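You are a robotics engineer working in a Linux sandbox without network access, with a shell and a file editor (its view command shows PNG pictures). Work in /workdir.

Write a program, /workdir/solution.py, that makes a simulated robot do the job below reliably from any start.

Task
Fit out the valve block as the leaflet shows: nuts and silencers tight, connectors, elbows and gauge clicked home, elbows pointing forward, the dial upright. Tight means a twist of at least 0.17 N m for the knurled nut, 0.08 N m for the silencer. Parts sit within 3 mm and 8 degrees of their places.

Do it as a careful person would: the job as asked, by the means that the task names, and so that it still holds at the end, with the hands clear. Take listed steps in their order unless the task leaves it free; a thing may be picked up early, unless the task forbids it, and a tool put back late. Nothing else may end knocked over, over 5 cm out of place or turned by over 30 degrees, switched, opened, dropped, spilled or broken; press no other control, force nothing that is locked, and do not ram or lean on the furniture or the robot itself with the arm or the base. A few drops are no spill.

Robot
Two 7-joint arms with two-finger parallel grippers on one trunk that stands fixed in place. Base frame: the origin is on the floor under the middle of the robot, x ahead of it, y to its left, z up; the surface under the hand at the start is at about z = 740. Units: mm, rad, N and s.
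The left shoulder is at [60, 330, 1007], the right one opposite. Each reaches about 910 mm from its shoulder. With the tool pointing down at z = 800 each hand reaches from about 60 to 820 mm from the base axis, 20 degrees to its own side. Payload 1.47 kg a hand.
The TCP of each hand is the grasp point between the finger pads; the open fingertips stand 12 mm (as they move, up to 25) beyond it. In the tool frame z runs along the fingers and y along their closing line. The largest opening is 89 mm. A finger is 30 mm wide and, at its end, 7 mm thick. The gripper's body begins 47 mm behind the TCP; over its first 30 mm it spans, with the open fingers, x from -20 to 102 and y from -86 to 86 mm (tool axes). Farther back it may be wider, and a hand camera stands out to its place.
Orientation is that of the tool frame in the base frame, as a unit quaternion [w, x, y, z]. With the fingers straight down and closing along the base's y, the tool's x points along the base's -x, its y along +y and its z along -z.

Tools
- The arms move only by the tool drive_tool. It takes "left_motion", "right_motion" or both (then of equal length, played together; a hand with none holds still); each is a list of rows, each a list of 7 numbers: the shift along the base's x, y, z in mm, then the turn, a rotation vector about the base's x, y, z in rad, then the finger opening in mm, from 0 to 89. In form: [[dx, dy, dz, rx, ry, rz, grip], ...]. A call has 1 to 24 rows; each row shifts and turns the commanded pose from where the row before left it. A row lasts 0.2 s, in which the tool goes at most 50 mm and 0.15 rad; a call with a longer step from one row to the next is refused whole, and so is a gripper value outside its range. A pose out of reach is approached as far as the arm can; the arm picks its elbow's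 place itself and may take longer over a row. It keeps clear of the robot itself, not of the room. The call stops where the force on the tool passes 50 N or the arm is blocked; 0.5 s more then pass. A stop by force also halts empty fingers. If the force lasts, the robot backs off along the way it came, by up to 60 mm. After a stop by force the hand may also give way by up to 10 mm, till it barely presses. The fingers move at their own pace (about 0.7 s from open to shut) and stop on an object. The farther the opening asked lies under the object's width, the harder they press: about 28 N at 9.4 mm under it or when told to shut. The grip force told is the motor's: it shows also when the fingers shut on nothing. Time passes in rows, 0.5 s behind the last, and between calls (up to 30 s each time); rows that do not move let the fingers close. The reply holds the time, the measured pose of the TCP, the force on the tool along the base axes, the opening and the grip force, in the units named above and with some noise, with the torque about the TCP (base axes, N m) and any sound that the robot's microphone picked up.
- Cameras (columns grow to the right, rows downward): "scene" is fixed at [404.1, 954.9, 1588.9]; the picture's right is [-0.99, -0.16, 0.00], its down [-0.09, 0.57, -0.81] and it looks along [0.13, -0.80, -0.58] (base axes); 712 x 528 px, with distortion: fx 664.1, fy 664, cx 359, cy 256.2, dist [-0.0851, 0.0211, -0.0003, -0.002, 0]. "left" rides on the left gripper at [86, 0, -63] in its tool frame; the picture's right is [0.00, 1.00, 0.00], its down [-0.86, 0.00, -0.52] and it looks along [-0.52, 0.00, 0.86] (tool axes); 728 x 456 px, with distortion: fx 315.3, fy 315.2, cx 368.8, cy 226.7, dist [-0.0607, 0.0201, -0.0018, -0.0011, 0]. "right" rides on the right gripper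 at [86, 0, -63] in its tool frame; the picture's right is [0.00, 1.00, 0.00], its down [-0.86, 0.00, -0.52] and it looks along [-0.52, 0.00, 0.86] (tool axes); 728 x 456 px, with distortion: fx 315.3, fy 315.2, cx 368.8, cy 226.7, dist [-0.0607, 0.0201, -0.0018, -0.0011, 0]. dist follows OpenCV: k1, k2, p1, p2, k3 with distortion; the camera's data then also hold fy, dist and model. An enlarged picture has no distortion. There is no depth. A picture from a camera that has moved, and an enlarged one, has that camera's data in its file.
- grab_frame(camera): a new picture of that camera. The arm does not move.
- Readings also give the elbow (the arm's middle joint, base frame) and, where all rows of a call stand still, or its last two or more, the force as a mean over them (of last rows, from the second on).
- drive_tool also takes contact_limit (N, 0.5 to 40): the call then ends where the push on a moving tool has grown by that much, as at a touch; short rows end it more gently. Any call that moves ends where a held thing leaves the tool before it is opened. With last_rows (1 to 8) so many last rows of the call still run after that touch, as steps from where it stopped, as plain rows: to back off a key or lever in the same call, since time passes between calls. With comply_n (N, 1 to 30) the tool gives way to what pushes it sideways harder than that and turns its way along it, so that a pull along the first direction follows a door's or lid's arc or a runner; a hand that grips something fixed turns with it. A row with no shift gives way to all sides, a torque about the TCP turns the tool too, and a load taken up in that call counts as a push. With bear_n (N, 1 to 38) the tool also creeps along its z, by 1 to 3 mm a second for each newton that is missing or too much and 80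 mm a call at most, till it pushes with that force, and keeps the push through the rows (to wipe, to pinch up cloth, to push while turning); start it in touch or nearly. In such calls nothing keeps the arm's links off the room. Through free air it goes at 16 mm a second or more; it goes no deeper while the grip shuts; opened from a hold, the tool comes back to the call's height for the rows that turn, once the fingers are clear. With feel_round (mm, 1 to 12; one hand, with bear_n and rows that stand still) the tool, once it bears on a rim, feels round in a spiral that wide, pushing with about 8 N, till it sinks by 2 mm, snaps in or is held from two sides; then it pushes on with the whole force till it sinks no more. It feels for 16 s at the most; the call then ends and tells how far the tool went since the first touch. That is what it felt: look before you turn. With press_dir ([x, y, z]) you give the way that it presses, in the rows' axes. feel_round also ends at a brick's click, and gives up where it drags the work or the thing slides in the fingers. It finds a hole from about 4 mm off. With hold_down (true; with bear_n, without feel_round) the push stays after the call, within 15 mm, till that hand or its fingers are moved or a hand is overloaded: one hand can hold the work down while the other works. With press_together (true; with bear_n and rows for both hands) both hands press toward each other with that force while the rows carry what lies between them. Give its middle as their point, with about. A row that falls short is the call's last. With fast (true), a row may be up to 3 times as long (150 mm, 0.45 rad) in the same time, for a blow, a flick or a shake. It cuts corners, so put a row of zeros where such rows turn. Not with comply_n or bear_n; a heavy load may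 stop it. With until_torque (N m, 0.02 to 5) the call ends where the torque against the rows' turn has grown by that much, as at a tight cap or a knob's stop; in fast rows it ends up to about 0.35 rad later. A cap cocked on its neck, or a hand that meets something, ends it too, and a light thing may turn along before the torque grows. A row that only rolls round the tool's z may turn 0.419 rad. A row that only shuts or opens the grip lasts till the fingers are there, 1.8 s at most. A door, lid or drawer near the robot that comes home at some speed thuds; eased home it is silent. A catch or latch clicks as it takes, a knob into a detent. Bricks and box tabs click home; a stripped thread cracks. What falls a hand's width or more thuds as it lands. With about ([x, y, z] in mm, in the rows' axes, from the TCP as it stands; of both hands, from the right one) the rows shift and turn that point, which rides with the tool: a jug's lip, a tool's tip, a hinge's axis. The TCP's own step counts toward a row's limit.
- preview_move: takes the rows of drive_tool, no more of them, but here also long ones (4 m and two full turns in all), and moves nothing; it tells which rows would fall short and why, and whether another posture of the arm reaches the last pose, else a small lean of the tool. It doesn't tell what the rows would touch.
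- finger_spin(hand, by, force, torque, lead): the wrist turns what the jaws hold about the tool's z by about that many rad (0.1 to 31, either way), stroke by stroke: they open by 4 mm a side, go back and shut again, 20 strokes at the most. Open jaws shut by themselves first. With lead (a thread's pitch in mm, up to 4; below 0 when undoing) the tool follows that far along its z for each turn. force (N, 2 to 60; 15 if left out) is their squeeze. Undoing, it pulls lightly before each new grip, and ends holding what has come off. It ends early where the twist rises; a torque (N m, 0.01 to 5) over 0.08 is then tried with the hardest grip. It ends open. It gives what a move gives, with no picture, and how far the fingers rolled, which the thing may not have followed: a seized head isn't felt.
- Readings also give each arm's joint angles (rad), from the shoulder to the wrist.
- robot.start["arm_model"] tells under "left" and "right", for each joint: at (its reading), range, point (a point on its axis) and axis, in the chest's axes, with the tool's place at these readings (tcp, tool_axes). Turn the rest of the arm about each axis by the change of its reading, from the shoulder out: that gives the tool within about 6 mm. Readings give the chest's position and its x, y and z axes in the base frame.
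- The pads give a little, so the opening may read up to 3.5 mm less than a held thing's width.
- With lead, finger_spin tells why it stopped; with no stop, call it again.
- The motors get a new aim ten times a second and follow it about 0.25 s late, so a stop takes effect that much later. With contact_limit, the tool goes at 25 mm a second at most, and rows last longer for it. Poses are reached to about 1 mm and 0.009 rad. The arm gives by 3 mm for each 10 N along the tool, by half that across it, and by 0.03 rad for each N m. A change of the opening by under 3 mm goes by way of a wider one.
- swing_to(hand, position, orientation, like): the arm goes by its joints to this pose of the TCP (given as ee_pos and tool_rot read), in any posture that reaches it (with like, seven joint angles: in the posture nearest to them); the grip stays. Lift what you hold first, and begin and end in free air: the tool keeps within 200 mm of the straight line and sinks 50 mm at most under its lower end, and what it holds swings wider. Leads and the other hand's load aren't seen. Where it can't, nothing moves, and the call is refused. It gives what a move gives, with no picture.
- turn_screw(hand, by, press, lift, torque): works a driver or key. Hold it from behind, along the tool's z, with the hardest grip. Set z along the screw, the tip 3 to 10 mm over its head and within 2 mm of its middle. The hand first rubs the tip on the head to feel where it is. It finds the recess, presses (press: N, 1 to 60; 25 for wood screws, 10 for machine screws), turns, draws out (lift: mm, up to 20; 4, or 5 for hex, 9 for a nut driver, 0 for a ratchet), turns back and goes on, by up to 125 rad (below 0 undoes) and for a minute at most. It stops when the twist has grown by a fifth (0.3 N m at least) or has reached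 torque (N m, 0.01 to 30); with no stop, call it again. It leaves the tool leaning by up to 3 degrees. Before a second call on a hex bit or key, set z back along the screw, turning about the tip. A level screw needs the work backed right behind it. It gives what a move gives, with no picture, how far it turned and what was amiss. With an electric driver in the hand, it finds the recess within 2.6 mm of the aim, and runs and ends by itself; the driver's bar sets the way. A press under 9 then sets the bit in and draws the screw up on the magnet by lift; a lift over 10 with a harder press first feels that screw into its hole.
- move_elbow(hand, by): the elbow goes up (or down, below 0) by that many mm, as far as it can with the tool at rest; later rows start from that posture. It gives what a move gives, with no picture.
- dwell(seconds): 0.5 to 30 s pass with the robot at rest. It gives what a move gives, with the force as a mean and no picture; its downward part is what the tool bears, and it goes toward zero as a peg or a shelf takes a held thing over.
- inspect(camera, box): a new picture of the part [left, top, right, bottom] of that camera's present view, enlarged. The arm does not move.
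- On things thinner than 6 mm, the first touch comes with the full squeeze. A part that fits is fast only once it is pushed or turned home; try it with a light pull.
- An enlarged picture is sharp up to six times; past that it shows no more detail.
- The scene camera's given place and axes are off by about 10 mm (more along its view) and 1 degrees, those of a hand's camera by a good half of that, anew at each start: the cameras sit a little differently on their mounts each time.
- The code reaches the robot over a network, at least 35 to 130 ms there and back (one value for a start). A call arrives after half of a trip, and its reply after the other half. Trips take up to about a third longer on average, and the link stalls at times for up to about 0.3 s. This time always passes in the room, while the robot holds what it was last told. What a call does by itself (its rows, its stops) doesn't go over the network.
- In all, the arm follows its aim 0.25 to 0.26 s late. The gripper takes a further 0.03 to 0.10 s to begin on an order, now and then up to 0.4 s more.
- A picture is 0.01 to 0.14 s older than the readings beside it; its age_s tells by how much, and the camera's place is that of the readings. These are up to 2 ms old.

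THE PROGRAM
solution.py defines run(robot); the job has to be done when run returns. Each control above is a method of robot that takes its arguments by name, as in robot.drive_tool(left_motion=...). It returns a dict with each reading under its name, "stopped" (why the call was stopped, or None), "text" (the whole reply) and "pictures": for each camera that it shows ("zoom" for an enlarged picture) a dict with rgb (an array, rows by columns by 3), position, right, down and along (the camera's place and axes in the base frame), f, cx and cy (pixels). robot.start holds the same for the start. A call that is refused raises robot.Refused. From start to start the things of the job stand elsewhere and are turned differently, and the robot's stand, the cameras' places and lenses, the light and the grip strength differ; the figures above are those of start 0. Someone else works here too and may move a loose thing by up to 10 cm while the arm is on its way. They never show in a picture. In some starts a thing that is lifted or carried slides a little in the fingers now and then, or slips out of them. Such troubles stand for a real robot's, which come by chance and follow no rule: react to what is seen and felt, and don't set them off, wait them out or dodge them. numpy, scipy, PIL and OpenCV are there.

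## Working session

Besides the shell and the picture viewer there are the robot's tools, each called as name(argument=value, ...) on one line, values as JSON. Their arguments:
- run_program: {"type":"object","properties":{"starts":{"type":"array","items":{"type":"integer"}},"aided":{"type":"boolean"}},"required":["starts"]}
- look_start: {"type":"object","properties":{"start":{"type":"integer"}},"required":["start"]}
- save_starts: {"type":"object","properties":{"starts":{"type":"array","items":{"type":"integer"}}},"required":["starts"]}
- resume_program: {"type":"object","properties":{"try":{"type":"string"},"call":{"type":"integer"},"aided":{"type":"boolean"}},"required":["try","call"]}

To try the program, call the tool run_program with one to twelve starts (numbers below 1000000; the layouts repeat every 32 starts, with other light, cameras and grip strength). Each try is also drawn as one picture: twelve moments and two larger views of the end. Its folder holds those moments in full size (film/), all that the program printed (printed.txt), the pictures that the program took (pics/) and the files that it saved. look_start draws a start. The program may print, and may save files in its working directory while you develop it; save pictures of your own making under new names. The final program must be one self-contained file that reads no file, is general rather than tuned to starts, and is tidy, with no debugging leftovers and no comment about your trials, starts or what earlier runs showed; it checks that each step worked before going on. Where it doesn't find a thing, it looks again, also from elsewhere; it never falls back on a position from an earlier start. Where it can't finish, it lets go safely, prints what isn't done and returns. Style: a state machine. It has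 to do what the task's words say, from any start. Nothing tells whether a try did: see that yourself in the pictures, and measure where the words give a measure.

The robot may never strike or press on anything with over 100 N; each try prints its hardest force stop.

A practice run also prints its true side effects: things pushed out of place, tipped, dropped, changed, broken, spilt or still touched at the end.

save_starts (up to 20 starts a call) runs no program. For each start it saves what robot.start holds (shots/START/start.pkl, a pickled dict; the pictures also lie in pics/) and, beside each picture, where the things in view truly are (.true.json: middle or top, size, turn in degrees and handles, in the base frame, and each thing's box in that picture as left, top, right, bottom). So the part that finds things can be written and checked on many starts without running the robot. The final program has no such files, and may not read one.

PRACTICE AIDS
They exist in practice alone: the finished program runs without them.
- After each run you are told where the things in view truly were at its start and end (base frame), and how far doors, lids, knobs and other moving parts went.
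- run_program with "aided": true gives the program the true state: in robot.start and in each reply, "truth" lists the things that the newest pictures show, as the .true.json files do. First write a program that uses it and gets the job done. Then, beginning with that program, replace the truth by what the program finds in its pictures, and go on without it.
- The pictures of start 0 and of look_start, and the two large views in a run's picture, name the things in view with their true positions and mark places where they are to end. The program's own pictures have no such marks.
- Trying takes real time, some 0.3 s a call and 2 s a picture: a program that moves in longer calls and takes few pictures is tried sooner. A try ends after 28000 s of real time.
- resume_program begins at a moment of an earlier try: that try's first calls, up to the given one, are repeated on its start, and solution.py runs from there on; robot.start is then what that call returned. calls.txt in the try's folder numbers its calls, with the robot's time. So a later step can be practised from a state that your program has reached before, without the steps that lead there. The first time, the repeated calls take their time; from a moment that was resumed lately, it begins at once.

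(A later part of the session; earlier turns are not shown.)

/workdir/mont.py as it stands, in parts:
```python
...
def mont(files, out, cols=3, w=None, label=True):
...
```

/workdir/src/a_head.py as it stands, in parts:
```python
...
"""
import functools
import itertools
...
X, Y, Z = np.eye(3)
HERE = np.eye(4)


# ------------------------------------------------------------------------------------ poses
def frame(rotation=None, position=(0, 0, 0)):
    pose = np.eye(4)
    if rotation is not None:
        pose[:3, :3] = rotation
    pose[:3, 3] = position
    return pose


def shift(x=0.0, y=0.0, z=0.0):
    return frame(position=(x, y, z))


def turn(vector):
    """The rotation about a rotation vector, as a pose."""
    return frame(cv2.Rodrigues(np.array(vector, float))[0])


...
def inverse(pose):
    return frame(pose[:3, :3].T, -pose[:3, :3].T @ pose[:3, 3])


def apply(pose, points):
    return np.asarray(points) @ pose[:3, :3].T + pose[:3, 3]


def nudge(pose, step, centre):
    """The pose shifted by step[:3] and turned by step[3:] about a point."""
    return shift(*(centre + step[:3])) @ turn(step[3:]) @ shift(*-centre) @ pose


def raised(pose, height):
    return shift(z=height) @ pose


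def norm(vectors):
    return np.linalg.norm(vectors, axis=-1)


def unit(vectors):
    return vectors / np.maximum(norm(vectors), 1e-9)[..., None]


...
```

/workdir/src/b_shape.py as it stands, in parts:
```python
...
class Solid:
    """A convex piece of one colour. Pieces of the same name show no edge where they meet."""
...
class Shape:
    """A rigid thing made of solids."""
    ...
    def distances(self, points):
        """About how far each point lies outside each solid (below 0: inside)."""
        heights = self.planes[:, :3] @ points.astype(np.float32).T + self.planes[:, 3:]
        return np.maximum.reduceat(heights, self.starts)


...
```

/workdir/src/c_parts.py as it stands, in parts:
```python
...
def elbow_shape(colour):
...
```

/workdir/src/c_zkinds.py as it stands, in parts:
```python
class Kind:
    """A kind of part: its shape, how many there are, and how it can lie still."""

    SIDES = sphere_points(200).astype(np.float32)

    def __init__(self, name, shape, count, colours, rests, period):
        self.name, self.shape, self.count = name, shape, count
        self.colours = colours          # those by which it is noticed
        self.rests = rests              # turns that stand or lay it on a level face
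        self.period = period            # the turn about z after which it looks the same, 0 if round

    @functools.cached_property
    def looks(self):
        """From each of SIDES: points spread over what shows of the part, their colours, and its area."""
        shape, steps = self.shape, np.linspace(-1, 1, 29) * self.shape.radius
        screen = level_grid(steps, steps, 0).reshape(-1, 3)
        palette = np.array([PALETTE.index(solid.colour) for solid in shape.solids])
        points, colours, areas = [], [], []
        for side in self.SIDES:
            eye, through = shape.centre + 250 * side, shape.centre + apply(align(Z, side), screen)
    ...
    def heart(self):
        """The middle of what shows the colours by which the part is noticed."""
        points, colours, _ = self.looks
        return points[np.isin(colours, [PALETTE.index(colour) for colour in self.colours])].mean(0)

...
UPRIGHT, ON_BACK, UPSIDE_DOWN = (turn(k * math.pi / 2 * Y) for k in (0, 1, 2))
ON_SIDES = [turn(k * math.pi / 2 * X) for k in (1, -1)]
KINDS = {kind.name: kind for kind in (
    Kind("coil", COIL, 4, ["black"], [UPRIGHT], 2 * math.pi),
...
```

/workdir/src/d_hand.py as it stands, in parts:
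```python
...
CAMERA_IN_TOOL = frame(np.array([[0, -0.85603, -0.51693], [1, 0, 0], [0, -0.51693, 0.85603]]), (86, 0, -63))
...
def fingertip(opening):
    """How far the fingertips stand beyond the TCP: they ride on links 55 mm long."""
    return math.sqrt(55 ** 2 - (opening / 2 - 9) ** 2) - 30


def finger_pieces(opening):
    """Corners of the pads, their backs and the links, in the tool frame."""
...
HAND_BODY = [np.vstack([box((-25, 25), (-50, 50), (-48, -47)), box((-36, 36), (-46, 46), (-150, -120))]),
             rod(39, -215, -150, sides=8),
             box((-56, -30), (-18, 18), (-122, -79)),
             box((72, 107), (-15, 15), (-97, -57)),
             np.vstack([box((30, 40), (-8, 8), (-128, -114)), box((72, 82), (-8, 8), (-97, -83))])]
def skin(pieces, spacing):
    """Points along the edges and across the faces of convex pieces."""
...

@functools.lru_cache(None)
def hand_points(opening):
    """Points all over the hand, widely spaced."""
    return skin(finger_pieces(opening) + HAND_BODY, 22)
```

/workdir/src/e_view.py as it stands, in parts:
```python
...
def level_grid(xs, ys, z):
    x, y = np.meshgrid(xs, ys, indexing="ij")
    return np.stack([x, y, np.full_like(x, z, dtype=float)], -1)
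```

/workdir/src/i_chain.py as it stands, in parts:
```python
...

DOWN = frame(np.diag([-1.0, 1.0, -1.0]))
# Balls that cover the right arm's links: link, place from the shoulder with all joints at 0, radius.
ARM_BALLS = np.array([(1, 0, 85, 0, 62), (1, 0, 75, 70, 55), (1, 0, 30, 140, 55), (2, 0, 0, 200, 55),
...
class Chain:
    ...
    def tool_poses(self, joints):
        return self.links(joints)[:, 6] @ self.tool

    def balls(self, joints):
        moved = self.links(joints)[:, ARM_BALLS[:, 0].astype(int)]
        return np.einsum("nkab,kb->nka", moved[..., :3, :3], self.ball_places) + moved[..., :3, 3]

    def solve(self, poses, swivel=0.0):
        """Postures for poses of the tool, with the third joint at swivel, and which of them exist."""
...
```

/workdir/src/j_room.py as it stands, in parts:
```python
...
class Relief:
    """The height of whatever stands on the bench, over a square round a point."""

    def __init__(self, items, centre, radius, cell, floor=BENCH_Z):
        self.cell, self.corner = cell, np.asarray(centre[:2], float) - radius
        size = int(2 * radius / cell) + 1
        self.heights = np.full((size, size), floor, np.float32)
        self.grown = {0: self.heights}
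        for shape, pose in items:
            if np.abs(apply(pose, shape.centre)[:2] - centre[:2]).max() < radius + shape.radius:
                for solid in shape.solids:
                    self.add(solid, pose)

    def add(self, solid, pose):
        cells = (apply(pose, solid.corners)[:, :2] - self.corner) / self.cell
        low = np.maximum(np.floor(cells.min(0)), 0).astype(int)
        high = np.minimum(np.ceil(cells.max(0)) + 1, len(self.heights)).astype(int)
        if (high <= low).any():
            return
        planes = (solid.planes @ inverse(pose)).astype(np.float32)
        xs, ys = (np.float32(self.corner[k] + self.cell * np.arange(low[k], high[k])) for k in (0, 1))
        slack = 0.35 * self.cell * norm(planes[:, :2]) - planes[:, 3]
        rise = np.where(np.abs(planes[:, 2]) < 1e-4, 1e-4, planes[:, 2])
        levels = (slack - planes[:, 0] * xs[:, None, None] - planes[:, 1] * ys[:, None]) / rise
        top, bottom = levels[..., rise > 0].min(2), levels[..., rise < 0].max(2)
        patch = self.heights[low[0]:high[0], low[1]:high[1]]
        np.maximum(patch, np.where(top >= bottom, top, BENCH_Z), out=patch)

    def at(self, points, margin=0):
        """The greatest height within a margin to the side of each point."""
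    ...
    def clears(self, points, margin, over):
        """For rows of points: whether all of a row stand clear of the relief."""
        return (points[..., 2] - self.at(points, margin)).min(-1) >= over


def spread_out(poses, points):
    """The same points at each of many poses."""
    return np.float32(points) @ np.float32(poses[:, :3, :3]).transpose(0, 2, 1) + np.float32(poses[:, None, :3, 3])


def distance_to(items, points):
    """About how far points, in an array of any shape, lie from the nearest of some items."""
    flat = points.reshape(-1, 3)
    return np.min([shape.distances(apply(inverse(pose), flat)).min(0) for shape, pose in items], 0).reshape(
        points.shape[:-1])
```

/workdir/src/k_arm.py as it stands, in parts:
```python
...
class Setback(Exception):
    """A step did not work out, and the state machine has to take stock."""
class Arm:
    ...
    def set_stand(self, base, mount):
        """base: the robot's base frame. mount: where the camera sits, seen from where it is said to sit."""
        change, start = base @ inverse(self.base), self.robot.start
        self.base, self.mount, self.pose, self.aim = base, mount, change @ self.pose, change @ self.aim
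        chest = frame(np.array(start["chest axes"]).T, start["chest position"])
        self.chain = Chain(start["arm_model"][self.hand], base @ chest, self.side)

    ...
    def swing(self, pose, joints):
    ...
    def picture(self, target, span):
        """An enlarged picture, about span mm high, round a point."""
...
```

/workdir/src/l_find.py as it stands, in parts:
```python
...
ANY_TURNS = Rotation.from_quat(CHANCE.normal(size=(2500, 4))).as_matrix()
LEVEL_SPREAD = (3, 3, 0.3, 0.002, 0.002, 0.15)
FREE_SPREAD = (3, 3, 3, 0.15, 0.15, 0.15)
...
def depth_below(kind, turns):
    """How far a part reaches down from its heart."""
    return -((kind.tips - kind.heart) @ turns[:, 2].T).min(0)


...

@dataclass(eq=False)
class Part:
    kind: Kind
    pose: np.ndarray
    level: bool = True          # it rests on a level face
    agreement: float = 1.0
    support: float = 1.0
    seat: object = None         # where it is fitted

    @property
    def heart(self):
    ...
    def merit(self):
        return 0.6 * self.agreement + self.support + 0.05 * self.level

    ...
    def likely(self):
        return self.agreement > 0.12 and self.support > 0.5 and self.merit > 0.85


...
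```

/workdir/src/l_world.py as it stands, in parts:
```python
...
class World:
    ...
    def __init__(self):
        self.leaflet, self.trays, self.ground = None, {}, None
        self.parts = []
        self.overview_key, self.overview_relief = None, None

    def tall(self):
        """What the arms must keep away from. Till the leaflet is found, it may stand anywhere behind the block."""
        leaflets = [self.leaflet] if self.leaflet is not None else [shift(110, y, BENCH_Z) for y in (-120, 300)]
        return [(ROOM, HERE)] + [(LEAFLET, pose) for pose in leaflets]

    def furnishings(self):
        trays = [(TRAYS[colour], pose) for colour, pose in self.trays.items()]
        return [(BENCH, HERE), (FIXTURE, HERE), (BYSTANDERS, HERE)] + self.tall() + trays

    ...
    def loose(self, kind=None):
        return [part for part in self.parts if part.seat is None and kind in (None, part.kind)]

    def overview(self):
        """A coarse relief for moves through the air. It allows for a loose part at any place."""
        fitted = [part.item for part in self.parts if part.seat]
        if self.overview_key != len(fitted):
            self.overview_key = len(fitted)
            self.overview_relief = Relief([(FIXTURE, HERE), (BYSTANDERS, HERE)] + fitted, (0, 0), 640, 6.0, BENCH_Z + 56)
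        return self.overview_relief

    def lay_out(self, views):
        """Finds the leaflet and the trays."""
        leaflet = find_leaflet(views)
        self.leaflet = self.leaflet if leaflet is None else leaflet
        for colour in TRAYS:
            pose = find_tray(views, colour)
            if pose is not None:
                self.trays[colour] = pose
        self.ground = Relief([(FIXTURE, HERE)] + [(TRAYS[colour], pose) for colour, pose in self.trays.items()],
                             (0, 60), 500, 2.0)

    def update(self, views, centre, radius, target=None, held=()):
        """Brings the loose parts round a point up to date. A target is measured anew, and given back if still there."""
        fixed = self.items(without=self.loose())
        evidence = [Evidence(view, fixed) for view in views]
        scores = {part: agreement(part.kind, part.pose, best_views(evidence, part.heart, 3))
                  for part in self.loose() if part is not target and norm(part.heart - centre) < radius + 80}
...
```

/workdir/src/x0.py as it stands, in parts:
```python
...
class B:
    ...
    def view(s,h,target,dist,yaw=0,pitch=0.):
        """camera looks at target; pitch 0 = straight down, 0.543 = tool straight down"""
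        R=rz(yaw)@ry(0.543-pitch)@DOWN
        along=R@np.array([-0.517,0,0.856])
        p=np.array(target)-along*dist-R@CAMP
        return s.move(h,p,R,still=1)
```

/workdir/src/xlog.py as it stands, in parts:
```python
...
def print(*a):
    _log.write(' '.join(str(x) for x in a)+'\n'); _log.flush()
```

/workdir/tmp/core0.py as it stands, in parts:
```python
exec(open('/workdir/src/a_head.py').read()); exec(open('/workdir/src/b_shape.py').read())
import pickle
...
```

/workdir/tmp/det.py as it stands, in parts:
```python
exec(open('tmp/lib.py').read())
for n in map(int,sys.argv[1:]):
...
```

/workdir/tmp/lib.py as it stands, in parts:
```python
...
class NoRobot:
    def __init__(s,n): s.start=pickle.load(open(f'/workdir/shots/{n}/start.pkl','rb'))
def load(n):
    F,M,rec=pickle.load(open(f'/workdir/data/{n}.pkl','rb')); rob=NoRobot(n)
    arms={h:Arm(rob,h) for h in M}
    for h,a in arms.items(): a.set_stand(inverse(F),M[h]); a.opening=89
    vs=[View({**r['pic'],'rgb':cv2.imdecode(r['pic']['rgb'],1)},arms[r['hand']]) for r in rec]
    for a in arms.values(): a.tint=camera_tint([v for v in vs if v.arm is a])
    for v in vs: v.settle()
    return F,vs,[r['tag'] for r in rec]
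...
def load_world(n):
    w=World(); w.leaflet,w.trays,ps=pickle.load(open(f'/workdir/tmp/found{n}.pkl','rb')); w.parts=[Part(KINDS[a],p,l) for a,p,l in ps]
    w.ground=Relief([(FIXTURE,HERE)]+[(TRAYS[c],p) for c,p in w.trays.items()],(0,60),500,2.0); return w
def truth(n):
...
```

```bash
cd /workdir; cat > tmp/ed.py <<'E'
def sub(f,*pairs):
    f='/workdir/'+f; s=open(f).read()
    for a,b in pairs:
        assert a in s,(f,a)
        s=s.replace(a,b)
    open(f,'w').write(s)
def cut(f,a,b,new):
    f='/workdir/'+f; s=open(f).read(); i=s.index(a); j=len(s) if b is None else s.index(b,i)
    open(f,'w').write(s[:i]+new+s[j:])
E
python3 - <<'E'
exec(open('/workdir/tmp/ed.py').read())
cut('src/c_zkinds.py','    def __init__','    @functools','''    def __init__(self, name, shape, count, colours, rests, period, holds, holes=()):
        self.name, self.shape, self.count = name, shape, count
        self.colours = colours          # those by which it is noticed
        self.rests = rests              # turns that stand or lay it on a level face
        self.period = period            # the turn about z after which it looks the same, 0 if round
        self.holds = holds              # see Hold
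        self.holes = holes              # radii of the rack's holes that take its stem; without any, it has a flat foot

''')
sub('src/c_zkinds.py',('class Kind:','''@dataclass
class Hold:
    """A way to take a part between the pads."""
    middle: tuple       # the point midway between the pads
    width: float
    headings: tuple     # of the closing line, in degrees
    depths: tuple       # how far the fingertips may reach past the middle, the best first


class Kind:'''))
cut('src/c_zkinds.py','KINDS = {',None,'''ALONG_X, ALONG_Y, ALL_ROUND = (0, 180), (90, 270), tuple(range(0, 360, 15))
ELBOW_HOLDS = [Hold((-2, 0, 12.5), 14, ALONG_Y, (8, 5)), Hold((-6.3, 0, 14.6), 26.6, ALONG_X, (5, 3))]
KINDS = {kind.name: kind for kind in (
    Kind("coil", COIL, 4, ["black"], [UPRIGHT], 2 * math.pi,
         [Hold((-3, 0, 22), 30, ALONG_Y, (10, 4)), Hold((0, 0, 27), 30, ALONG_X, (5.5,))]),
    Kind("gauge", GAUGE, 1, ["black", "white"], [UPRIGHT], 2 * math.pi,
         [Hold((0, 0, 7.5), 40, ALL_ROUND, (5.5, 3.5))], (4.7, 5.3)),
    Kind("nut", NUT, 4, ["brass"], [UPRIGHT], 0, [Hold((0, 0, 8), 24.5, ALL_ROUND, (5, 3))]),
    Kind("red elbow", elbow_shape("red"), 2, ["red"], ON_SIDES + [UPSIDE_DOWN], 2 * math.pi, ELBOW_HOLDS, (3.7,)),
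    Kind("blue elbow", elbow_shape("blue"), 2, ["blue"], ON_SIDES + [UPSIDE_DOWN], 2 * math.pi, ELBOW_HOLDS, (3.7,)),
    Kind("silencer", SILENCER, 2, ["white"], [UPRIGHT], 0, [Hold((0, 0, 23), 18, ALL_ROUND, (9, 5))], (5.3,)),
    Kind("connector", CONNECTOR, 4, ["grey"], [UPRIGHT], math.pi / 2,
         [Hold((0, 0, 13), 22, ALONG_X + ALONG_Y, (9, 5, 1))]))}


@dataclass(eq=False)
class Seat:
    """A place on the block for a part."""
    kind: Kind
    pose: np.ndarray
    entry: float                # how far over its seat the part first touches
    joint: str                  # "slide", "click" or "screw"
    torque: float = 0.0         # what a screwed part is tightened to, with a margin

    def __str__(self):
        return f"the {self.kind.name} at y = {self.pose[1, 3]:.0f}"


def leaflet_steps(elbow_colours):
    """The seats, in the order of the leaflet's steps."""
    return ([Seat(KINDS["silencer"], shift(*at), 7, "screw", 0.13) for at in SILENCER_PORTS]
            + [Seat(KINDS["coil"], shift(STEM_X, y), 45, "slide") for y in STATIONS]
            + [Seat(KINDS["nut"], shift(STEM_X, y, 34), 11, "screw", 0.25) for y in STATIONS]
            + [Seat(KINDS["connector"], shift(STEM_X - 30, y, 12), 6.8, "click") for y in STATIONS]
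            + [Seat(KINDS[colour + " elbow"], shift(PORT_X, y, PORT_HEIGHT), 12.7, "click")
               for y, colour in zip(STATIONS, elbow_colours)]
            + [Seat(KINDS["gauge"], shift(*GAUGE_PORT, 10), 12.3, "click")])


''')
sub('src/l_find.py',("0.05 * self.level","(0.07 if self.kind.holes else 0.2) * self.level"),("LEVEL_SPREAD = (3, 3, 0.3,","LEVEL_SPREAD = (3, 3, 0.5,"),("self.merit > 0.85","0.6 * self.agreement + self.support > 0.8"))
cut('src/d_hand.py','@functools.lru_cache(None)\ndef hand_points',None,'''@functools.lru_cache(None)
def hand_points(opening):
    """Points all over the hand, widely spaced."""
    return skin(finger_pieces(opening) + HAND_BODY, 20)


@functools.lru_cache(None)
def pad_points(opening):
    """Points on the pads and their backs, closely spaced."""
    pieces = finger_pieces(opening)
    return skin(pieces[:2] + pieces[3:5], 4)


@functools.lru_cache(None)
def body_points(opening):
    """Points on the rest of the hand."""
    return np.vstack([skin(finger_pieces(opening)[2::3], 10), skin(HAND_BODY, 16)])


def finger_shape(opening):
    return Shape([Solid(piece, "black") for piece in finger_pieces(opening)])


''')
cut('src/j_room.py','    def __init__','    def add','''    def __init__(self, items, centre, radius, cell, floor=BENCH_Z):
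        self.cell, self.corner = cell, np.asarray(centre[:2], float) - radius
        size = int(2 * radius / cell) + 1
        self.heights = np.full((size, size), floor, np.float32)
        self.grown = {0: self.heights}
        for shape, pose in items:
            for solid in shape.solids:
                self.add(solid, pose)

    def plus(self, items):
        """A new relief with more things on it."""
        relief = copy.copy(self)
        relief.heights = self.heights.copy()
        relief.grown = {0: relief.heights}
        for shape, pose in items:
            for solid in shape.solids:
                relief.add(solid, pose)
        return relief

''')
sub('src/j_room.py',("np.where(top >= bottom, top, BENCH_Z)","np.where(top >= bottom, top, -999)"))
sub('src/a_head.py',("import functools","import copy\nimport functools"))
sub('src/l_world.py',("self.leaflet, self.trays, self.ground = None, {}, None","self.leaflet, self.trays, self.ground, self.bare = None, {}, None, None"),
("""                             (0, 60), 500, 2.0)
""","""                             (0, 60), 500, 2.0)
        self.bare = Relief(self.furnishings()[1:], (0, 50), 600, 1.5)

    def relief(self, without=()):
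        \"\"\"A fine relief for work close to things.\"\"\"
        return self.bare.plus(part.item for part in self.parts if part not in without)
"""))
sub('tmp/lib.py',("2.0); return w","2.0); w.bare=Relief(w.furnishings()[1:],(0,50),600,1.5); return w"))
E
cat > src/m_pilot.py <<'E'
# ---------------------------------------------------------------------------- getting around

TRAVEL_Z = BENCH_Z + 165
SWIVELS = (0.0, 0.35, -0.35, 0.7)
HAND_BALLS = np.array([(0, 0, -20, 65), (0, 0, -120, 60), (85, 0, -80, 35)])


def viewing_poses(target, distances):
    """Poses of the tool, from all sides, at which its camera has a point in view."""
    poses = []
    for yaw, lean in itertools.product(np.arange(12) * math.pi / 6 - 0.15, (0, 0.27, 0.54)):
        tool = turn(yaw * Z) @ turn(lean * Y) @ DOWN
        camera = tool @ CAMERA_IN_TOOL
        for below, distance in itertools.product((-0.25, 0, 0.25), distances):
            line = camera[:3, :3] @ (0, math.sin(below), math.cos(below))
            poses.append(shift(*(target - distance * line - camera[:3, 3])) @ tool)
    return np.array(poses)


def robot_balls(arm, joints):
    """Centres and radii of balls that cover an arm and its hand, for many postures."""
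    centres = np.hstack([arm.chain.balls(joints), spread_out(arm.chain.tool_poses(joints), HAND_BALLS[:, :3])])
    return centres, np.concatenate([ARM_BALLS[:, 4], HAND_BALLS[:, 3]])


class Pilot:
    """Takes the arms from place to place without touching anything. One works while the other is parked."""

    def __init__(self, robot, world):
        self.world = world
        self.arms = [Arm(robot, "right"), Arm(robot, "left")]

    def other(self, arm):
        return self.arms[arm is self.arms[0]]

    @staticmethod
    def parking_pose(arm):
        return shift(*(arm.chain.shoulder + (210, 20 + 50 * arm.side, 75))) @ turn(0.8 * arm.side * Z) @ DOWN

    @functools.cached_property
    def parked(self):
        return {arm: arm.chain.solve(self.parking_pose(arm)[None])[0] for arm in self.arms}

    def arm_room(self, arm, joints):
        """How far the arm stays from the wall, the leaflet, what is on the bench, its camera and the parked arm."""
        centres, radii = robot_balls(arm, joints)
        links, sizes = centres[:, :-3], radii[:-3]
        room = np.minimum(distance_to(self.world.tall(), links), links[..., 2] + 8 - self.world.overview().at(links, 48))
        own = norm(links[:, :12] - centres[:, -1:]) - sizes[:12] - radii[-1]
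        others, other_sizes = robot_balls(self.other(arm), self.parked[self.other(arm)])
        apart = norm(centres[:, 6::2, None] - others[:, 7::2]) - radii[6::2, None] - other_sizes[7::2] - 15
        return np.min([(room - sizes).min(1), own.min(1), apart.min((1, 2))], 0)

    def postures(self, arm, poses):
        """Postures for poses of the tool, and which of them the arm can take clear of the room."""
        joints, found = np.zeros((len(poses), 7)), np.zeros(len(poses), bool)
        open_cases = np.flatnonzero(norm(poses[:, :3, 3] - 290 * poses[:, :3, 2] - arm.chain.shoulder) < 760)
        for swivel in SWIVELS:
            if len(open_cases):
                joints[open_cases], reached = arm.chain.solve(poses[open_cases], swivel)
                found[open_cases] = reached & (self.arm_room(arm, joints[open_cases]) > 14)
                open_cases = open_cases[reached & ~found[open_cases]]
        return joints, found

    def free_air(self, poses, opening, load=None):
        """How much room the hand and the points of its load have to spare, at each of some poses."""
        points = hand_points(round(opening))
        points = spread_out(poses, points if load is None else np.vstack([points, load]))
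        return np.minimum(points[..., 2] - self.world.overview().at(points, 12) - 12,
                          distance_to(self.world.tall(), points) - 6).min(1)

    def way_is_free(self, arm, start, end, load):
        """Whether a move by the joints has room to spare, or at least loses none that it began with."""
        joints = np.linspace(start, end, int(np.abs(end - start).max() / 0.04) + 3)
        room = np.minimum(self.arm_room(arm, joints) - 8, self.free_air(arm.chain.tool_poses(joints), arm.opening, load))
        return room[1:].min() > min(0, room[0] - 1) and room[-1] > 0

    def above(self, arm, pose, heights, load=None, opening=None):
        """A pose in free air over another, as (pose, joints), or None. It leans where the arm is too short."""
        inward = unit(np.cross(Z, arm.chain.shoulder - pose[:3, 3]))
        poses = np.array([nudge(pose, np.r_[height * Z, lean * inward], pose[:3, 3])
                          for lean in (0, 0.06, 0.13, 0.22, 0.33) for height in heights])
        poses = poses[self.free_air(poses, arm.opening if opening is None else opening, load) > 2]
        joints, found = self.postures(arm, poses)
        return (poses[found][0], joints[found][0]) if found.any() else None

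    def route(self, arm, pose, joints, load):
        """The stops of a free way to a pose, or None."""
        hubs = np.array([shift(*(arm.chain.shoulder + (300, -100 * arm.side, 0))) @ turn(1.57 * arm.side * k * Z) @ DOWN
                         for k in (1, 2, 3)])
        up, down = (self.above(arm, end, [max(TRAVEL_Z - end[2, 3], 40)], load) for end in (arm.pose, pose))
        stops = [stop for stop in ((arm.pose, arm.joints), up, *zip(hubs, self.postures(arm, hubs)[0]), down,
                                   (pose, joints)) if stop]
        ways = {0: []}
        for _ in range(4):
            for start, end in itertools.product(list(ways), range(len(stops) - 1, 0, -1)):
                if end not in ways and self.way_is_free(arm, stops[start][1], stops[end][1], load):
                    ways[end] = ways[start] + [stops[end]]
                    if end == len(stops) - 1:
                        return ways[end]
        return None

    def travel(self, arm, pose, load=None):
        """Brings the tool from free air to a pose in free air."""
        self.park(self.other(arm))
        self.follow_route(arm, pose, load)

    def follow_route(self, arm, pose, load=None):
        joints, found = self.postures(arm, pose[None])
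        stops = self.route(arm, pose, joints[0], load) if found[0] else None
        if stops is None:
            raise Setback(f"no free way for the {arm.hand} arm")
        for stop in stops:
            arm.swing(*stop)

    def park(self, arm):
        if norm((arm.aim - self.parking_pose(arm))[:3, 3]) > 10:
            self.follow_route(arm, self.parking_pose(arm))

    def glide(self, arm, pose, within=9.0):
        """A short, exact move by the joints, repeated until the tool stands within a tolerance."""
        joints, found = self.postures(arm, pose[None])
        if not found[0] or np.abs(joints[0] - arm.joints).max() > 1.3:
            raise Setback(f"the {arm.hand} arm does not reach")
        for _ in range(4):
            arm.swing(pose, joints[0])
            if norm((arm.pose - pose)[:2, 3]) < within:
                break

    def look(self, arm, target, span, distances, cost):
        """A picture of a point from the reachable place that costs least. None if there is none."""
        poses = viewing_poses(target, distances)
        poses = poses[np.argsort(cost(poses @ CAMERA_IN_TOOL))[:150]]
        poses = poses[self.free_air(poses, arm.opening) > 2]
        joints, found = self.postures(arm, poses)
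        costs = cost(poses @ CAMERA_IN_TOOL) + 0.1 * norm(joints - arm.joints)
        for k in sorted(np.flatnonzero(found), key=costs.__getitem__)[:3]:
            try:
                self.travel(arm, poses[k])
            except Setback:
                continue
            return arm.picture(target, span)
        return None


E
cat > src/n_plan.py <<'E'
# ---------------------------------------------------------------------------- planning a move

TILTS = np.radians([0, 15, -15, 30, -30, 45, -45, 60, -60, 75, -75, 90, -90, 135, -135])
GAPS = ((6.0, 4.5, 0.0), (4.0, 3.0, 0.25), (2.5, 1.5, 0.7))     # of each pad from the part and from others, and the cost
STEEPEST = math.radians(62)
STAGING_SPOTS = ([(RACK_X, y, RACK_TOP) for y in (22, -22, 67, -67, 112, -117)]
                 + [(x, y, BENCH_Z) for x in (-225, -88) for y in (0, 60, -60, 120, -120)])


class Grips:
    """All ways to grip a kind of part: the tool's poses in the part's frame, and the pads' distances."""

    def __init__(self, kind):
        rows = []
        for hold in kind.holds:
            for tilt, depth, side in itertools.product(TILTS, hold.depths, (0, 5, -5, 10, -10)):
                in_pad = turn(tilt * Y) @ shift(side, 0, depth - fingertip(hold.width))
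                tools = [shift(*hold.middle) @ turn(math.radians(h - 90) * Z) @ DOWN @ in_pad for h in hold.headings]
                if kind.shape.distances(apply(tools[0], pad_points(hold.width + 1.5))).min() > 0:
                    cost = 0.003 * side ** 2 + 0.07 * (hold.depths[0] - depth) + 0.1 * kind.holds.index(hold)
                    rows += [(tool, hold.width, abs(tilt), cost) for tool in tools]
        self.tools, self.widths, self.tilts, self.costs = map(np.array, zip(*rows))


grips_of = functools.lru_cache(None)(Grips)


@dataclass
class Move:
    """A plan to take a part and set it down."""
    arm: Arm
    grip: int               # its place in the kind's Grips
    gaps: tuple             # of each pad from the part, before taking it and after letting it go
    goal: np.ndarray        # the part's pose in the end
    purpose: str            # "fit", "hole" or "ground"


def lean_costs(tools):
    """What it costs that tools are not upright; infinite where they cannot come straight down round a part."""
    lean, askew = np.arccos(np.clip(-tools[..., 2, 2], -1, 1)), np.abs(tools[..., 2, 1])
    return np.where((lean < STEEPEST) & (askew < 0.42), lean + lean ** 4 + 4 * askew ** 2 + askew, np.inf)


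def finger_gaps(tools, widths, relief, own=None):
    """For poses of the tool: the row of GAPS with which the hand has room to open, or -1. own: the part's relief."""
    rows = np.full(len(tools), -1)
    for width in np.unique(widths):
        left = np.flatnonzero(widths == width)
        left = left[relief.clears(spread_out(tools[left], pad_points(width)), 1.5, 1.2)]
        for row, (gap, margin, _) in enumerate(GAPS):
            pads = spread_out(tools[left], pad_points(width + 2 * gap))
            free = relief.clears(pads, margin, 1.2)
            if own:
                free &= own.clears(pads, 1.0, 0.5)
            free[free] = relief.clears(spread_out(tools[left[free]], body_points(width + 2 * gap)), 7.5, 5)
            rows[left[free]], left = row, left[~free]
    return rows


def spun(pose, yaws):
    """A pose, turned by each of some angles about the upright line through its origin."""
    return [nudge(pose, np.r_[0, 0, 0, yaw * Z], pose[:3, 3]) for yaw in yaws]


class Planner:
    """Chooses the arm, the grip and the place for the next move of a part."""

    def __init__(self, world, pilot):
        self.world, self.pilot = world, pilot

    def gaps_at(self, part, chosen, relief):
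        grips = grips_of(part.kind)
        own = Relief([part.item], part.heart, 70, 1.0, -999)
        return finger_gaps(part.pose @ grips.tools[chosen], grips.widths[chosen], relief, own)

    def reaches(self, arm, tools, hover):
        """At which poses the arm can work, and stand some way above."""
        joints, found = self.pilot.postures(arm, tools)
        if hover and found.any():
            found[found] = self.pilot.postures(arm, raised(tools[found], hover))[1]
        return joints, found

    def picks(self, part, allowed, relief):
        """The ways to take a part with some of its grips, as rows of arm, grip, row of GAPS and cost."""
        grips = grips_of(part.kind)
        costs = grips.costs + lean_costs(part.pose @ grips.tools)
        chosen = np.flatnonzero(allowed & np.isfinite(costs))
        gaps = self.gaps_at(part, chosen, relief)
        chosen, gaps = chosen[gaps >= 0], gaps[gaps >= 0]
        costs = costs[chosen] + np.array(GAPS)[gaps, 2]
        rows = []
        for index, arm in enumerate(self.pilot.arms):
            for batch in np.array_split(np.argsort(costs), len(costs) // 250 + 1):
                joints, found = self.reaches(arm, part.pose @ grips.tools[chosen[batch]], 30)
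                effort = 0.02 * norm(joints - arm.joints) + 0.3 * (np.abs(joints[:, 6]) > 2.7)
                rows += np.column_stack([np.full(len(batch), index), chosen[batch], gaps[batch],
                                         costs[batch] + effort])[found].tolist()
                if sum(row[0] == index for row in rows) > 150:
                    break
        return np.reshape(rows, (-1, 4))

    def best_move(self, part, picks, goals, goal_costs, hover, purpose, relief):
        """The cheapest pairing of a pick with a goal that the hand has room and reach for, or None."""
        grips = grips_of(part.kind)
        arms, chosen, gaps = picks[:, :3].astype(int).T
        tools = np.reshape(goals, (1, -1, 4, 4)) @ grips.tools[chosen, None]
        costs = picks[:, 3:] + goal_costs + lean_costs(tools) + np.where(np.abs(tools[..., 2, 1]) < 0.1, 0, np.inf)
        order = np.argsort(costs, None)[:min(np.isfinite(costs).sum(), 6000)]
        for batch in np.array_split(order, len(order) // 300 + 1):
            pick, goal = np.unravel_index(batch, costs.shape)
            rows = finger_gaps(tools[pick, goal], grips.widths[chosen[pick]], relief)
            totals = np.where(rows < 0, np.inf, costs[pick, goal] + 0.5 * np.array(GAPS)[rows, 2])
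            for index, arm in enumerate(self.pilot.arms):
                mine = np.flatnonzero((arms[pick] == index) & (rows >= 0))
                joints, found = self.reaches(arm, tools[pick[mine], goal[mine]], hover)
                totals[mine] += np.where(found, 0.06 * np.abs(joints[:, 6]) + 0.3 * (np.abs(joints[:, 6]) > 2.7), np.inf)
            if np.isfinite(totals).any():
                best = totals.argmin()
                return Move(self.pilot.arms[arms[pick[best]]], chosen[pick[best]],
                            (GAPS[gaps[pick[best]]][0], GAPS[rows[best]][0]), goals[goal[best]], purpose)
        return None

    def to_seat(self, part, seat, relief, lean=0.0):
        """A move straight to the seat, with the fingers along the part's axis. A lean lengthens the arm's reach."""
        kind = part.kind
        picks = self.picks(part, grips_of(kind).tilts == 0, relief)
        yaws = np.arange(0, 6.28, kind.period or math.pi / 12)
        goals = [nudge(goal, np.r_[0, 0, 0, 0, -lean, 0], goal[:3, 3] + seat.entry / 2 * Z) for goal in spun(seat.pose, yaws)]
        return self.best_move(part, picks, goals, 0.0, seat.entry + 5, "fit", relief)

    def free_spots(self, part, spots, relief):
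        """Those of some spots that have room for a part and the fingers, with their costs."""
        around = np.vstack([rod(part.kind.shape.radius * share + 14, 0, 0)[:24] for share in (0, 0.5, 1)] + [np.zeros(3)])
        return [(np.array(spot), 0.02 * k + 0.3 * (spot[2] < RACK_TOP)) for k, spot in enumerate(spots)
                if relief.at(around + spot, 7.5).max() < spot[2] + 1.5 and norm((part.pose[:3, 3] - spot)[:2]) > 10]

    def to_staging(self, part, picks, relief, rests, in_hole=False):
        """A move to a free spot, where the part is to stand or lie in one of some ways."""
        kind = part.kind
        holes = [(RACK_X, y, RACK_TOP) for radius in kind.holes for y, bore in RACK_HOLES if bore == radius]
        goals, costs = [], []
        for spot, cost in self.free_spots(part, holes if in_hole else STAGING_SPOTS, relief)[:5]:
            for rest in rests:
                offset = np.zeros(3) if in_hole else apply(rest, kind.heart) - depth_below(kind, rest[None, :3, :3]) * Z
                goals += [pose @ shift(*-offset) @ rest for pose in spun(shift(*spot), np.arange(12) * math.pi / 6)]
                costs += [cost] * 12
        return self.best_move(part, picks, goals, np.array(costs), 30, "hole" if in_hole else "ground", relief)

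    def set_aside(self, part, relief):
        """A move to where the part stands upright and free; failing that, to where it can be turned further."""
        kind = part.kind
        picks = self.picks(part, True, relief)
        lying = [*ON_SIDES, ON_BACK] if kind.name != "gauge" else [turn(0.88 * Y), turn(0.88 * X), UPSIDE_DOWN]
        return self.to_staging(part, picks, relief, [UPRIGHT], bool(kind.holes)) or self.to_staging(part, picks, relief, lying)

    def plan(self, part, seat):
        """The next move that brings a part nearer to a seat, or None."""
        relief = self.world.relief(without=[part])
        move = self.to_seat(part, seat, relief)
        if not move and part.pose[2, 2] > 0.99 and part.pose[2, 3] > RACK_TOP - 2:
            move = self.to_seat(part, seat, relief, 0.025) or self.to_seat(part, seat, relief, 0.05)
        return move or self.set_aside(part, relief)


E
cat > tmp/plan.py <<'E'
exec(open('tmp/lib.py').read())
def setup(n):
    F,M,rec=pickle.load(open(f'/workdir/data/{n}.pkl','rb')); w=load_world(n); p=Pilot(NoRobot(n),w)
    for a in p.arms: a.set_stand(inverse(F),M[a.hand])
    return w,p,Planner(w,p)
if __name__=='__main__':
  for n in map(int,sys.argv[1:]):
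    w,p,pl=setup(n); t=time.time(); line=''; cnt=0
    for seat in leaflet_steps(['blue','red','blue','red']):
        part=max(w.loose(seat.kind),key=lambda q:q.heart[1]); line+=' '+seat.kind.name[:3]+':'
        for k in range(5):
            m=pl.plan(part,seat); cnt+=1
            if not m: line+='NONE%s'%part.heart.round(); break
            G=grips_of(part.kind); T=part.pose@G.tools[m.grip]; U=m.goal@G.tools[m.grip]
            l1,l2=np.degrees(np.arccos(-np.clip([T[2,2],U[2,2]],-1,1)))
            line+=m.arm.hand[0].upper()+m.purpose[0]+('%d/%d'%(l1+.5,l2+.5) if max(l1,l2)>1 else '')+('' if m.gaps[0]==6 else '[%g]'%m.gaps[0])
            if not p.above(m.arm,T,(80,110,140),opening=40) or not p.above(m.arm,U,(80,110,140),opening=40): line+='!'
            part.pose=m.goal
            if m.purpose=='fit': break
        part.pose=seat.pose; part.seat=seat
    print(n,cnt,'%.0fs'%(time.time()-t),line)
E
sh tmp/all.sh | grep -c MISS; (python3 tmp/plan.py 0 2 3 4 5 > tmp/o1 2>&1 & python3 tmp/plan.py 6 7 8 9 10 11 > tmp/o2 2>&1; wait); cat tmp/o1 tmp/o2
```

```text
0
0 39 14s  sil:Lh15/15Rf sil:LhRf coi:LgRf coi:Rf coi:Rf coi:Rg15/15Rf nut:Rf nut:Rf nut:Rg15/15Rf nut:Rg30/30Rf con:Rf[4] con:Rg15/15Rf con:Rf con:Rg30/30Rf blu:RgLgRgLgRg red:LgRgLgRgLg blu:NONE[ 65. 220. -15.] red:RgLgRgLgRg gau:Lf
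2 28 7s  sil:Lf sil:Rh15/15Rf coi:Lf coi:Lf coi:Rf coi:Rf nut:Lf nut:Lf nut:Lf nut:Rf con:Lf con:Rf con:Rf con:Rf blu:LgRgLgRgLg red:NONE[ 91.  -5. -24.] blu:LgRgLgRgLg red:NONE[ -61. -371.  -21.] gau:Rf
3 34 8s  sil:Lf sil:Rf coi:LgRf coi:LgRf coi:Lg15/15Rf coi:Rf nut:Rf nut:Rf nut:Rg15/15Rf nut:Rf con:Rg15/15Lf con:Rf con:Rf con:Rg15/15Rf blu:RgLgRgLgRg red:LgRgLgRgLg blu:NONE[-152. -284.  -16.] red:Rf gau:Rh15/15Rf
4 31 7s  sil:Rf sil:Rf coi:LgRf coi:LgRf coi:Rf coi:Rf nut:Rf nut:Rf nut:Rf nut:Rf con:Rf con:Rf con:Rg15/15Rf con:Rg15/15Rf blu:NONE[-124.  296.  -19.] red:NONE[105.  90. -23.] blu:RgLgRgLgRg red:RgLgRgLgRg gau:Rf
5 36 8s  sil:Lf sil:LhRf coi:Lf coi:Lf coi:Rf coi:Rf nut:Lf nut:Rf[2.5] nut:Rg30/30Rf nut:Rg30/30Rf con:Lf con:Lf con:Rf con:Rg30/30Rf blu:NONE[ -39. -172.  -23.] red:Rg45/45[2.5]LgRgLgRg blu:Rg[2.5]LgRgLgRg red:LgRgLgRgLg gau:Rh15/15Rf
6 37 13s  sil:Lf sil:Rf coi:Lf coi:Lf coi:Rf coi:Rf nut:Lf nut:Rf nut:Rf nut:Rg30/30Rf con:Rf con:Rf con:Rf con:Rg15/15Rf blu:RgLgRgLgRg red:LgRgLgRgLg blu:Lg45/45RgLgRgLg red:LgRgLgRgLg gau:Lf52/0
7 34 7s  sil:Rf sil:Rf coi:Rf coi:Rf coi:Rf coi:Rf nut:Rf nut:Rf nut:Rf nut:Rg30/30Rf con:Rf con:Rf con:Rg15/15Rf con:Rg15/15Rf blu:NONE[ 43. 167. -20.] red:Lg15/15RgLgRgLg blu:Lg[4]RgLgRgLg red:Rg31/45[4]LgRgLgRg gau:Rf
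8 32 6s  sil:Lf sil:Rf coi:Rf coi:Rf coi:Rf coi:Rf nut:Rf nut:Rf nut:Rf nut:Rf con:Rf con:Rf con:Rf con:Rg15/15Rf blu:LgRgLgRgLg red:NONE[-46. 206. -18.] blu:RgLgRgLgRg red:LgRgLgRgLg gau:Rf
9 29 6s  sil:Lf sil:Rf coi:Lf coi:Rf coi:Rf coi:Rf nut:Rf nut:Rf nut:Rf nut:Rf con:Rf con:Rf con:Rf con:Rg30/30Rf blu:NONE[-61. 294. -17.] red:LgRgLgRgLg blu:LgRgLgRgLg red:NONE[-186. -219.  -20.] gau:Rh15/15Rf
10 37 9s  sil:Rf47/0 sil:Rf coi:Lg15/15Lf coi:Lf coi:Rf coi:Lg15/15Rf nut:Lf nut:Rf nut:Rf nut:Rg15/15Rf con:Rg15/15Lf con:Rf con:Rf con:Rg15/15Rf blu:NONE[ 18. 165. -21.] red:Rg[4]LgRgLgRg blu:RgLgRgLgRg red:Rg45/45LgRgLgRg gau:Rh30/30Lf
11 28 5s  sil:Lf sil:Rf coi:Lf coi:Lf coi:Lf coi:Rf nut:Lf nut:Rf nut:Rf nut:Rg30/30!Rf con:Rf con:Rf con:Rf con:Rf blu:NONE[ 79.  94. -23.] red:Lg[4]RgLgRgLg blu:NONE[-163. -196.  -13.] red:Rg30/30LgRgLgRg gau:Rf
```

```bash
cd /workdir; python3 - <<'E'
exec(open('/workdir/tmp/ed.py').read())
sub('src/c_zkinds.py',("Hold((-6.3, 0, 14.6), 26.6, ALONG_X, (5, 3))","Hold((-6.3, 0, 17), 26.6, ALONG_X, (4.5, 2.5, 1))"))
sub('src/n_plan.py',("""                goals += [pose @ shift(*-offset) @ rest for pose in spun(shift(*spot), np.arange(12) * math.pi / 6)]
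                costs += [cost] * 12
""","""                for short in (0, 2, 4) if in_hole else (0,):
                    goals += [pose @ shift(*(short * Z - offset)) @ rest
                              for pose in spun(shift(*spot), np.arange(12) * math.pi / 6)]
                    costs += [cost + 0.06 * short] * 12
"""),("relief)[:5]:","relief)[:4]:"))
E
cat > tmp/a.py <<'E'
__name__='x'; exec(open('tmp/plan.py').read())
for n,pos in ((4,(-124,296)),(4,(105,90)),(9,(-186,-219))):
    w,p,pl=setup(n); w.parts=[q for q in w.parts if 'elbow' in q.kind.name]; part=min(w.parts,key=lambda q:norm(q.heart[:2]-pos)); G=grips_of(part.kind)
    r=w.relief([part]); c=G.costs+lean_costs(part.pose@G.tools); ch=np.flatnonzero(np.isfinite(c)); T=part.pose@G.tools[ch]
    print(part.pose[:3,3],r.at(part.heart),len(c),len(ch),np.bincount(pl.gaps_at(part,ch,r)+1),np.bincount(finger_gaps(T,G.widths[ch],r)+1),len(pl.picks(part,True,r)), pl.set_aside(part,r) and pl.set_aside(part,r).purpose)
E
python3 tmp/a.py
```

```text
[-113.3   290.03  -18.96] -26.00122 750 180 [180] [180] 0 None
[ 98.51  99.76 -23.15] -30.0 750 180 [142  38] [142  38] 0 None
[-185.78 -221.58   -7.8 ] -30.0 750 100 [98  0  0  2] [98  0  0  2] 2 None
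```

```bash
cd /workdir; cat > tmp/a.py <<'E'
__name__='x'; exec(open('tmp/plan.py').read())
ims=[]
for n,pos in ((4,(-124,296)),(9,(-186,-219)),(5,(-39,-172)),(7,(43,167))):
    w,p,pl=setup(n); w.parts=[q for q in w.parts if 'elbow' in q.kind.name]; part=min(w.parts,key=lambda q:norm(q.heart[:2]-pos)); G=grips_of(part.kind)
    r=w.relief(); g=level_grid(part.heart[0]-np.arange(-60,60,.4),part.heart[1]-np.arange(-60,60,.4),0)
    ims.append(cv2.applyColorMap(np.clip((r.at(g)+30)*6,0,255).astype('u1'),cv2.COLORMAP_JET)[...,::-1].copy())
    r=w.relief([part]); c=G.costs+lean_costs(part.pose@G.tools); ch=np.flatnonzero(np.isfinite(c)); T=part.pose@G.tools[ch]
    P=np.array([(lambda q:(q[:,2]-r.at(q,1.5)).min())(apply(t,pad_points(wd))) for t,wd in zip(T,G.widths[ch])]); B=np.array([(lambda q:(q[:,2]-r.at(q,7.5)).min())(apply(t,body_points(wd+5))) for t,wd in zip(T,G.widths[ch])])
    print(n,np.percentile(P,[50,80,100]),np.percentile(B,[50,80,100]),((P>1.2)&(B>5)).sum())
mont(ims,'tmp/m.png',4)
E
python3 tmp/a.py
```

```text
4 [-6.64 -2.66  2.11] [22.49 35.8  39.46] 1
9 [-6.57 -1.4   2.62] [-10.49  15.12  30.12] 2
5 [-29.9  -26.61 -24.07] [-11.68  -5.9   13.55] 0
7 [-24.68 -20.76 -17.13] [-13.94   6.73  24.53] 0
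```

View /workdir/tmp/m.png

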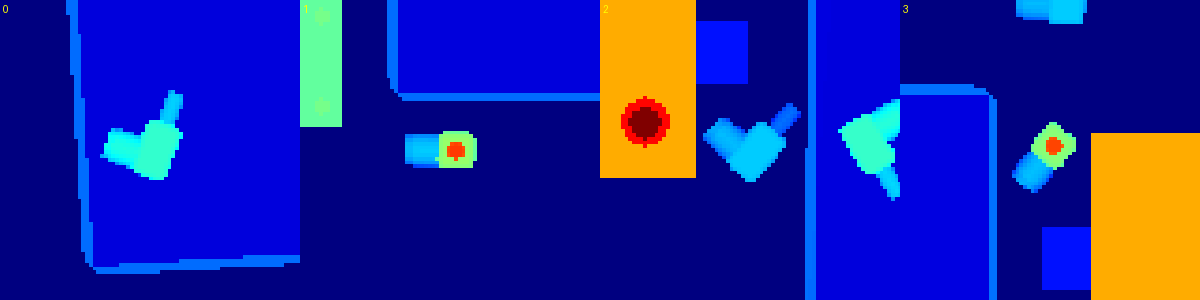

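```bash
cd /workdir; python3 - <<'E'
exec(open('/workdir/tmp/ed.py').read())
sub('src/c_zkinds.py',("    headings: tuple     # of the closing line, in degrees\n","    turns: list         # of the tool, before it is tilted about its closing line\n"),
("""ALONG_X, ALONG_Y, ALL_ROUND = (0, 180), (90, 270), tuple(range(0, 360, 15))
""","""ALL_ROUND = [turn(k * math.pi / 12 * Z) @ DOWN for k in range(24)]
ALONG_X, ALONG_Y, ALONG_Z = ALL_ROUND[6::12], ALL_ROUND[::12], [side @ DOWN for side in ON_SIDES]
"""),
("ALONG_X, (4.5, 2.5, 1))]","""ALONG_X, (4.5, 2.5, 1)),
               Hold((0, 0, 4.65), 34.7, ALONG_Z, (5, 3)), Hold((0, 0, -6), 6, ALL_ROUND[::2], (4.5,))]"""))
sub('src/i_chain.py',("DOWN = frame(np.diag([-1.0, 1.0, -1.0]))\n",""))
sub('src/a_head.py',("HERE = np.eye(4)\n","HERE = np.eye(4)\nDOWN = np.diag([-1.0, 1.0, -1.0, 1.0])      # the tool, fingers down and closing along y\n"))
cut('src/n_plan.py','                tools = [shift(*hold.middle)','grips_of =','''                tools = [shift(*hold.middle) @ tool @ in_pad for tool in hold.turns]
                if kind.shape.distances(apply(tools[0], pad_points(hold.width + 1.5))).min() > 0:
                    cost = 0.003 * side ** 2 + 0.07 * (hold.depths[0] - depth) + 0.15 * rank
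                    rows += [(tool, hold.width, cost) for tool in tools]
        self.tools, self.widths, self.costs = map(np.array, zip(*rows))
        self.axial = self.tools[:, 2, 2] < -0.999


''')
sub('src/n_plan.py',("for hold in kind.holds:","for rank, hold in enumerate(kind.holds):"),("grips_of(kind).tilts == 0","grips_of(kind).axial"),
("TILTS = np.radians([0, 15, -15, 30, -30, 45, -45, 60, -60, 75, -75, 90, -90, 135, -135])","TILTS = np.radians(np.arange(-165, 181, 15))"),("1.5, 1.2)","1.5, 1.0)"),("margin, 1.2)","margin, 1.0)"))
E
cat > tmp/pall.sh <<'E'
(python3 tmp/plan.py 0 2 3 4 5 > tmp/o1 2>&1 & python3 tmp/plan.py 6 7 8 9 10 11 > tmp/o2 2>&1; wait); cat tmp/o1 tmp/o2
E
sh tmp/pall.sh | sed 's/ sil:.*con:[^ ]*//'
```

```text
0 32 12s  blu:Rh45/45Rf red:Lh45/45Rf blu:Lg20/0[2.5]Lh45/45Rf red:Rh45/45Rf gau:Lf
2 24 5s  blu:Lh45/45Rf red:RgLh45/45Rf blu:Rh45/45Rf red:NONE[ -61. -371.  -21.] gau:Rf
3 29 7s  blu:Lh45/45Rf red:LgRh45/45Rf blu:NONE[-152. -284.  -16.] red:Rf gau:Rh15/15Rf
4 32 7s  blu:LgLh45/45Rf red:Rg15/15[4]Rh45/45Rf blu:Rg[4]Lh45/45Rf red:RgLgRh45/45Rf gau:Rf
5 30 9s  blu:NONE[ -39. -172.  -23.] red:LgLh45/45Rf blu:RgRh45/45Rf red:LgRh45/45Rf gau:Rh15/15Rf
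6 27 11s  blu:Lh30/60Rf red:Lh45/45Rf blu:RgLh45/45Rf red:LgRh45/45Rf gau:Lf52/0
7 28 5s  blu:NONE[ 43. 167. -20.] red:Lg15/15Rh45/45Rf blu:LgLh45/45Rf red:Rg16/30Rh45/45Rf gau:Rf
8 24 4s  blu:Rh45/45Rf red:Lh50/45Rf blu:Lh45/45Rf red:Rh45/45Rf gau:Rf
9 25 6s  blu:Lg10/0Rh45/45Rf red:Lh45/45[4]Rf blu:Rh45/45Rf red:NONE[-186. -219.  -20.] gau:Rh15/15Rf
10 30 9s  blu:NONE[ 18. 165. -21.] red:LgLh45/45Rf blu:Lh45/45Rf red:RgRh45/45Rf gau:Rh15/15Lf
11 26 6s  blu:LgRh45/45Rf red:Rh45/45Rf blu:RgRh45/45Rf red:Rh45/45Rf gau:Rf
```

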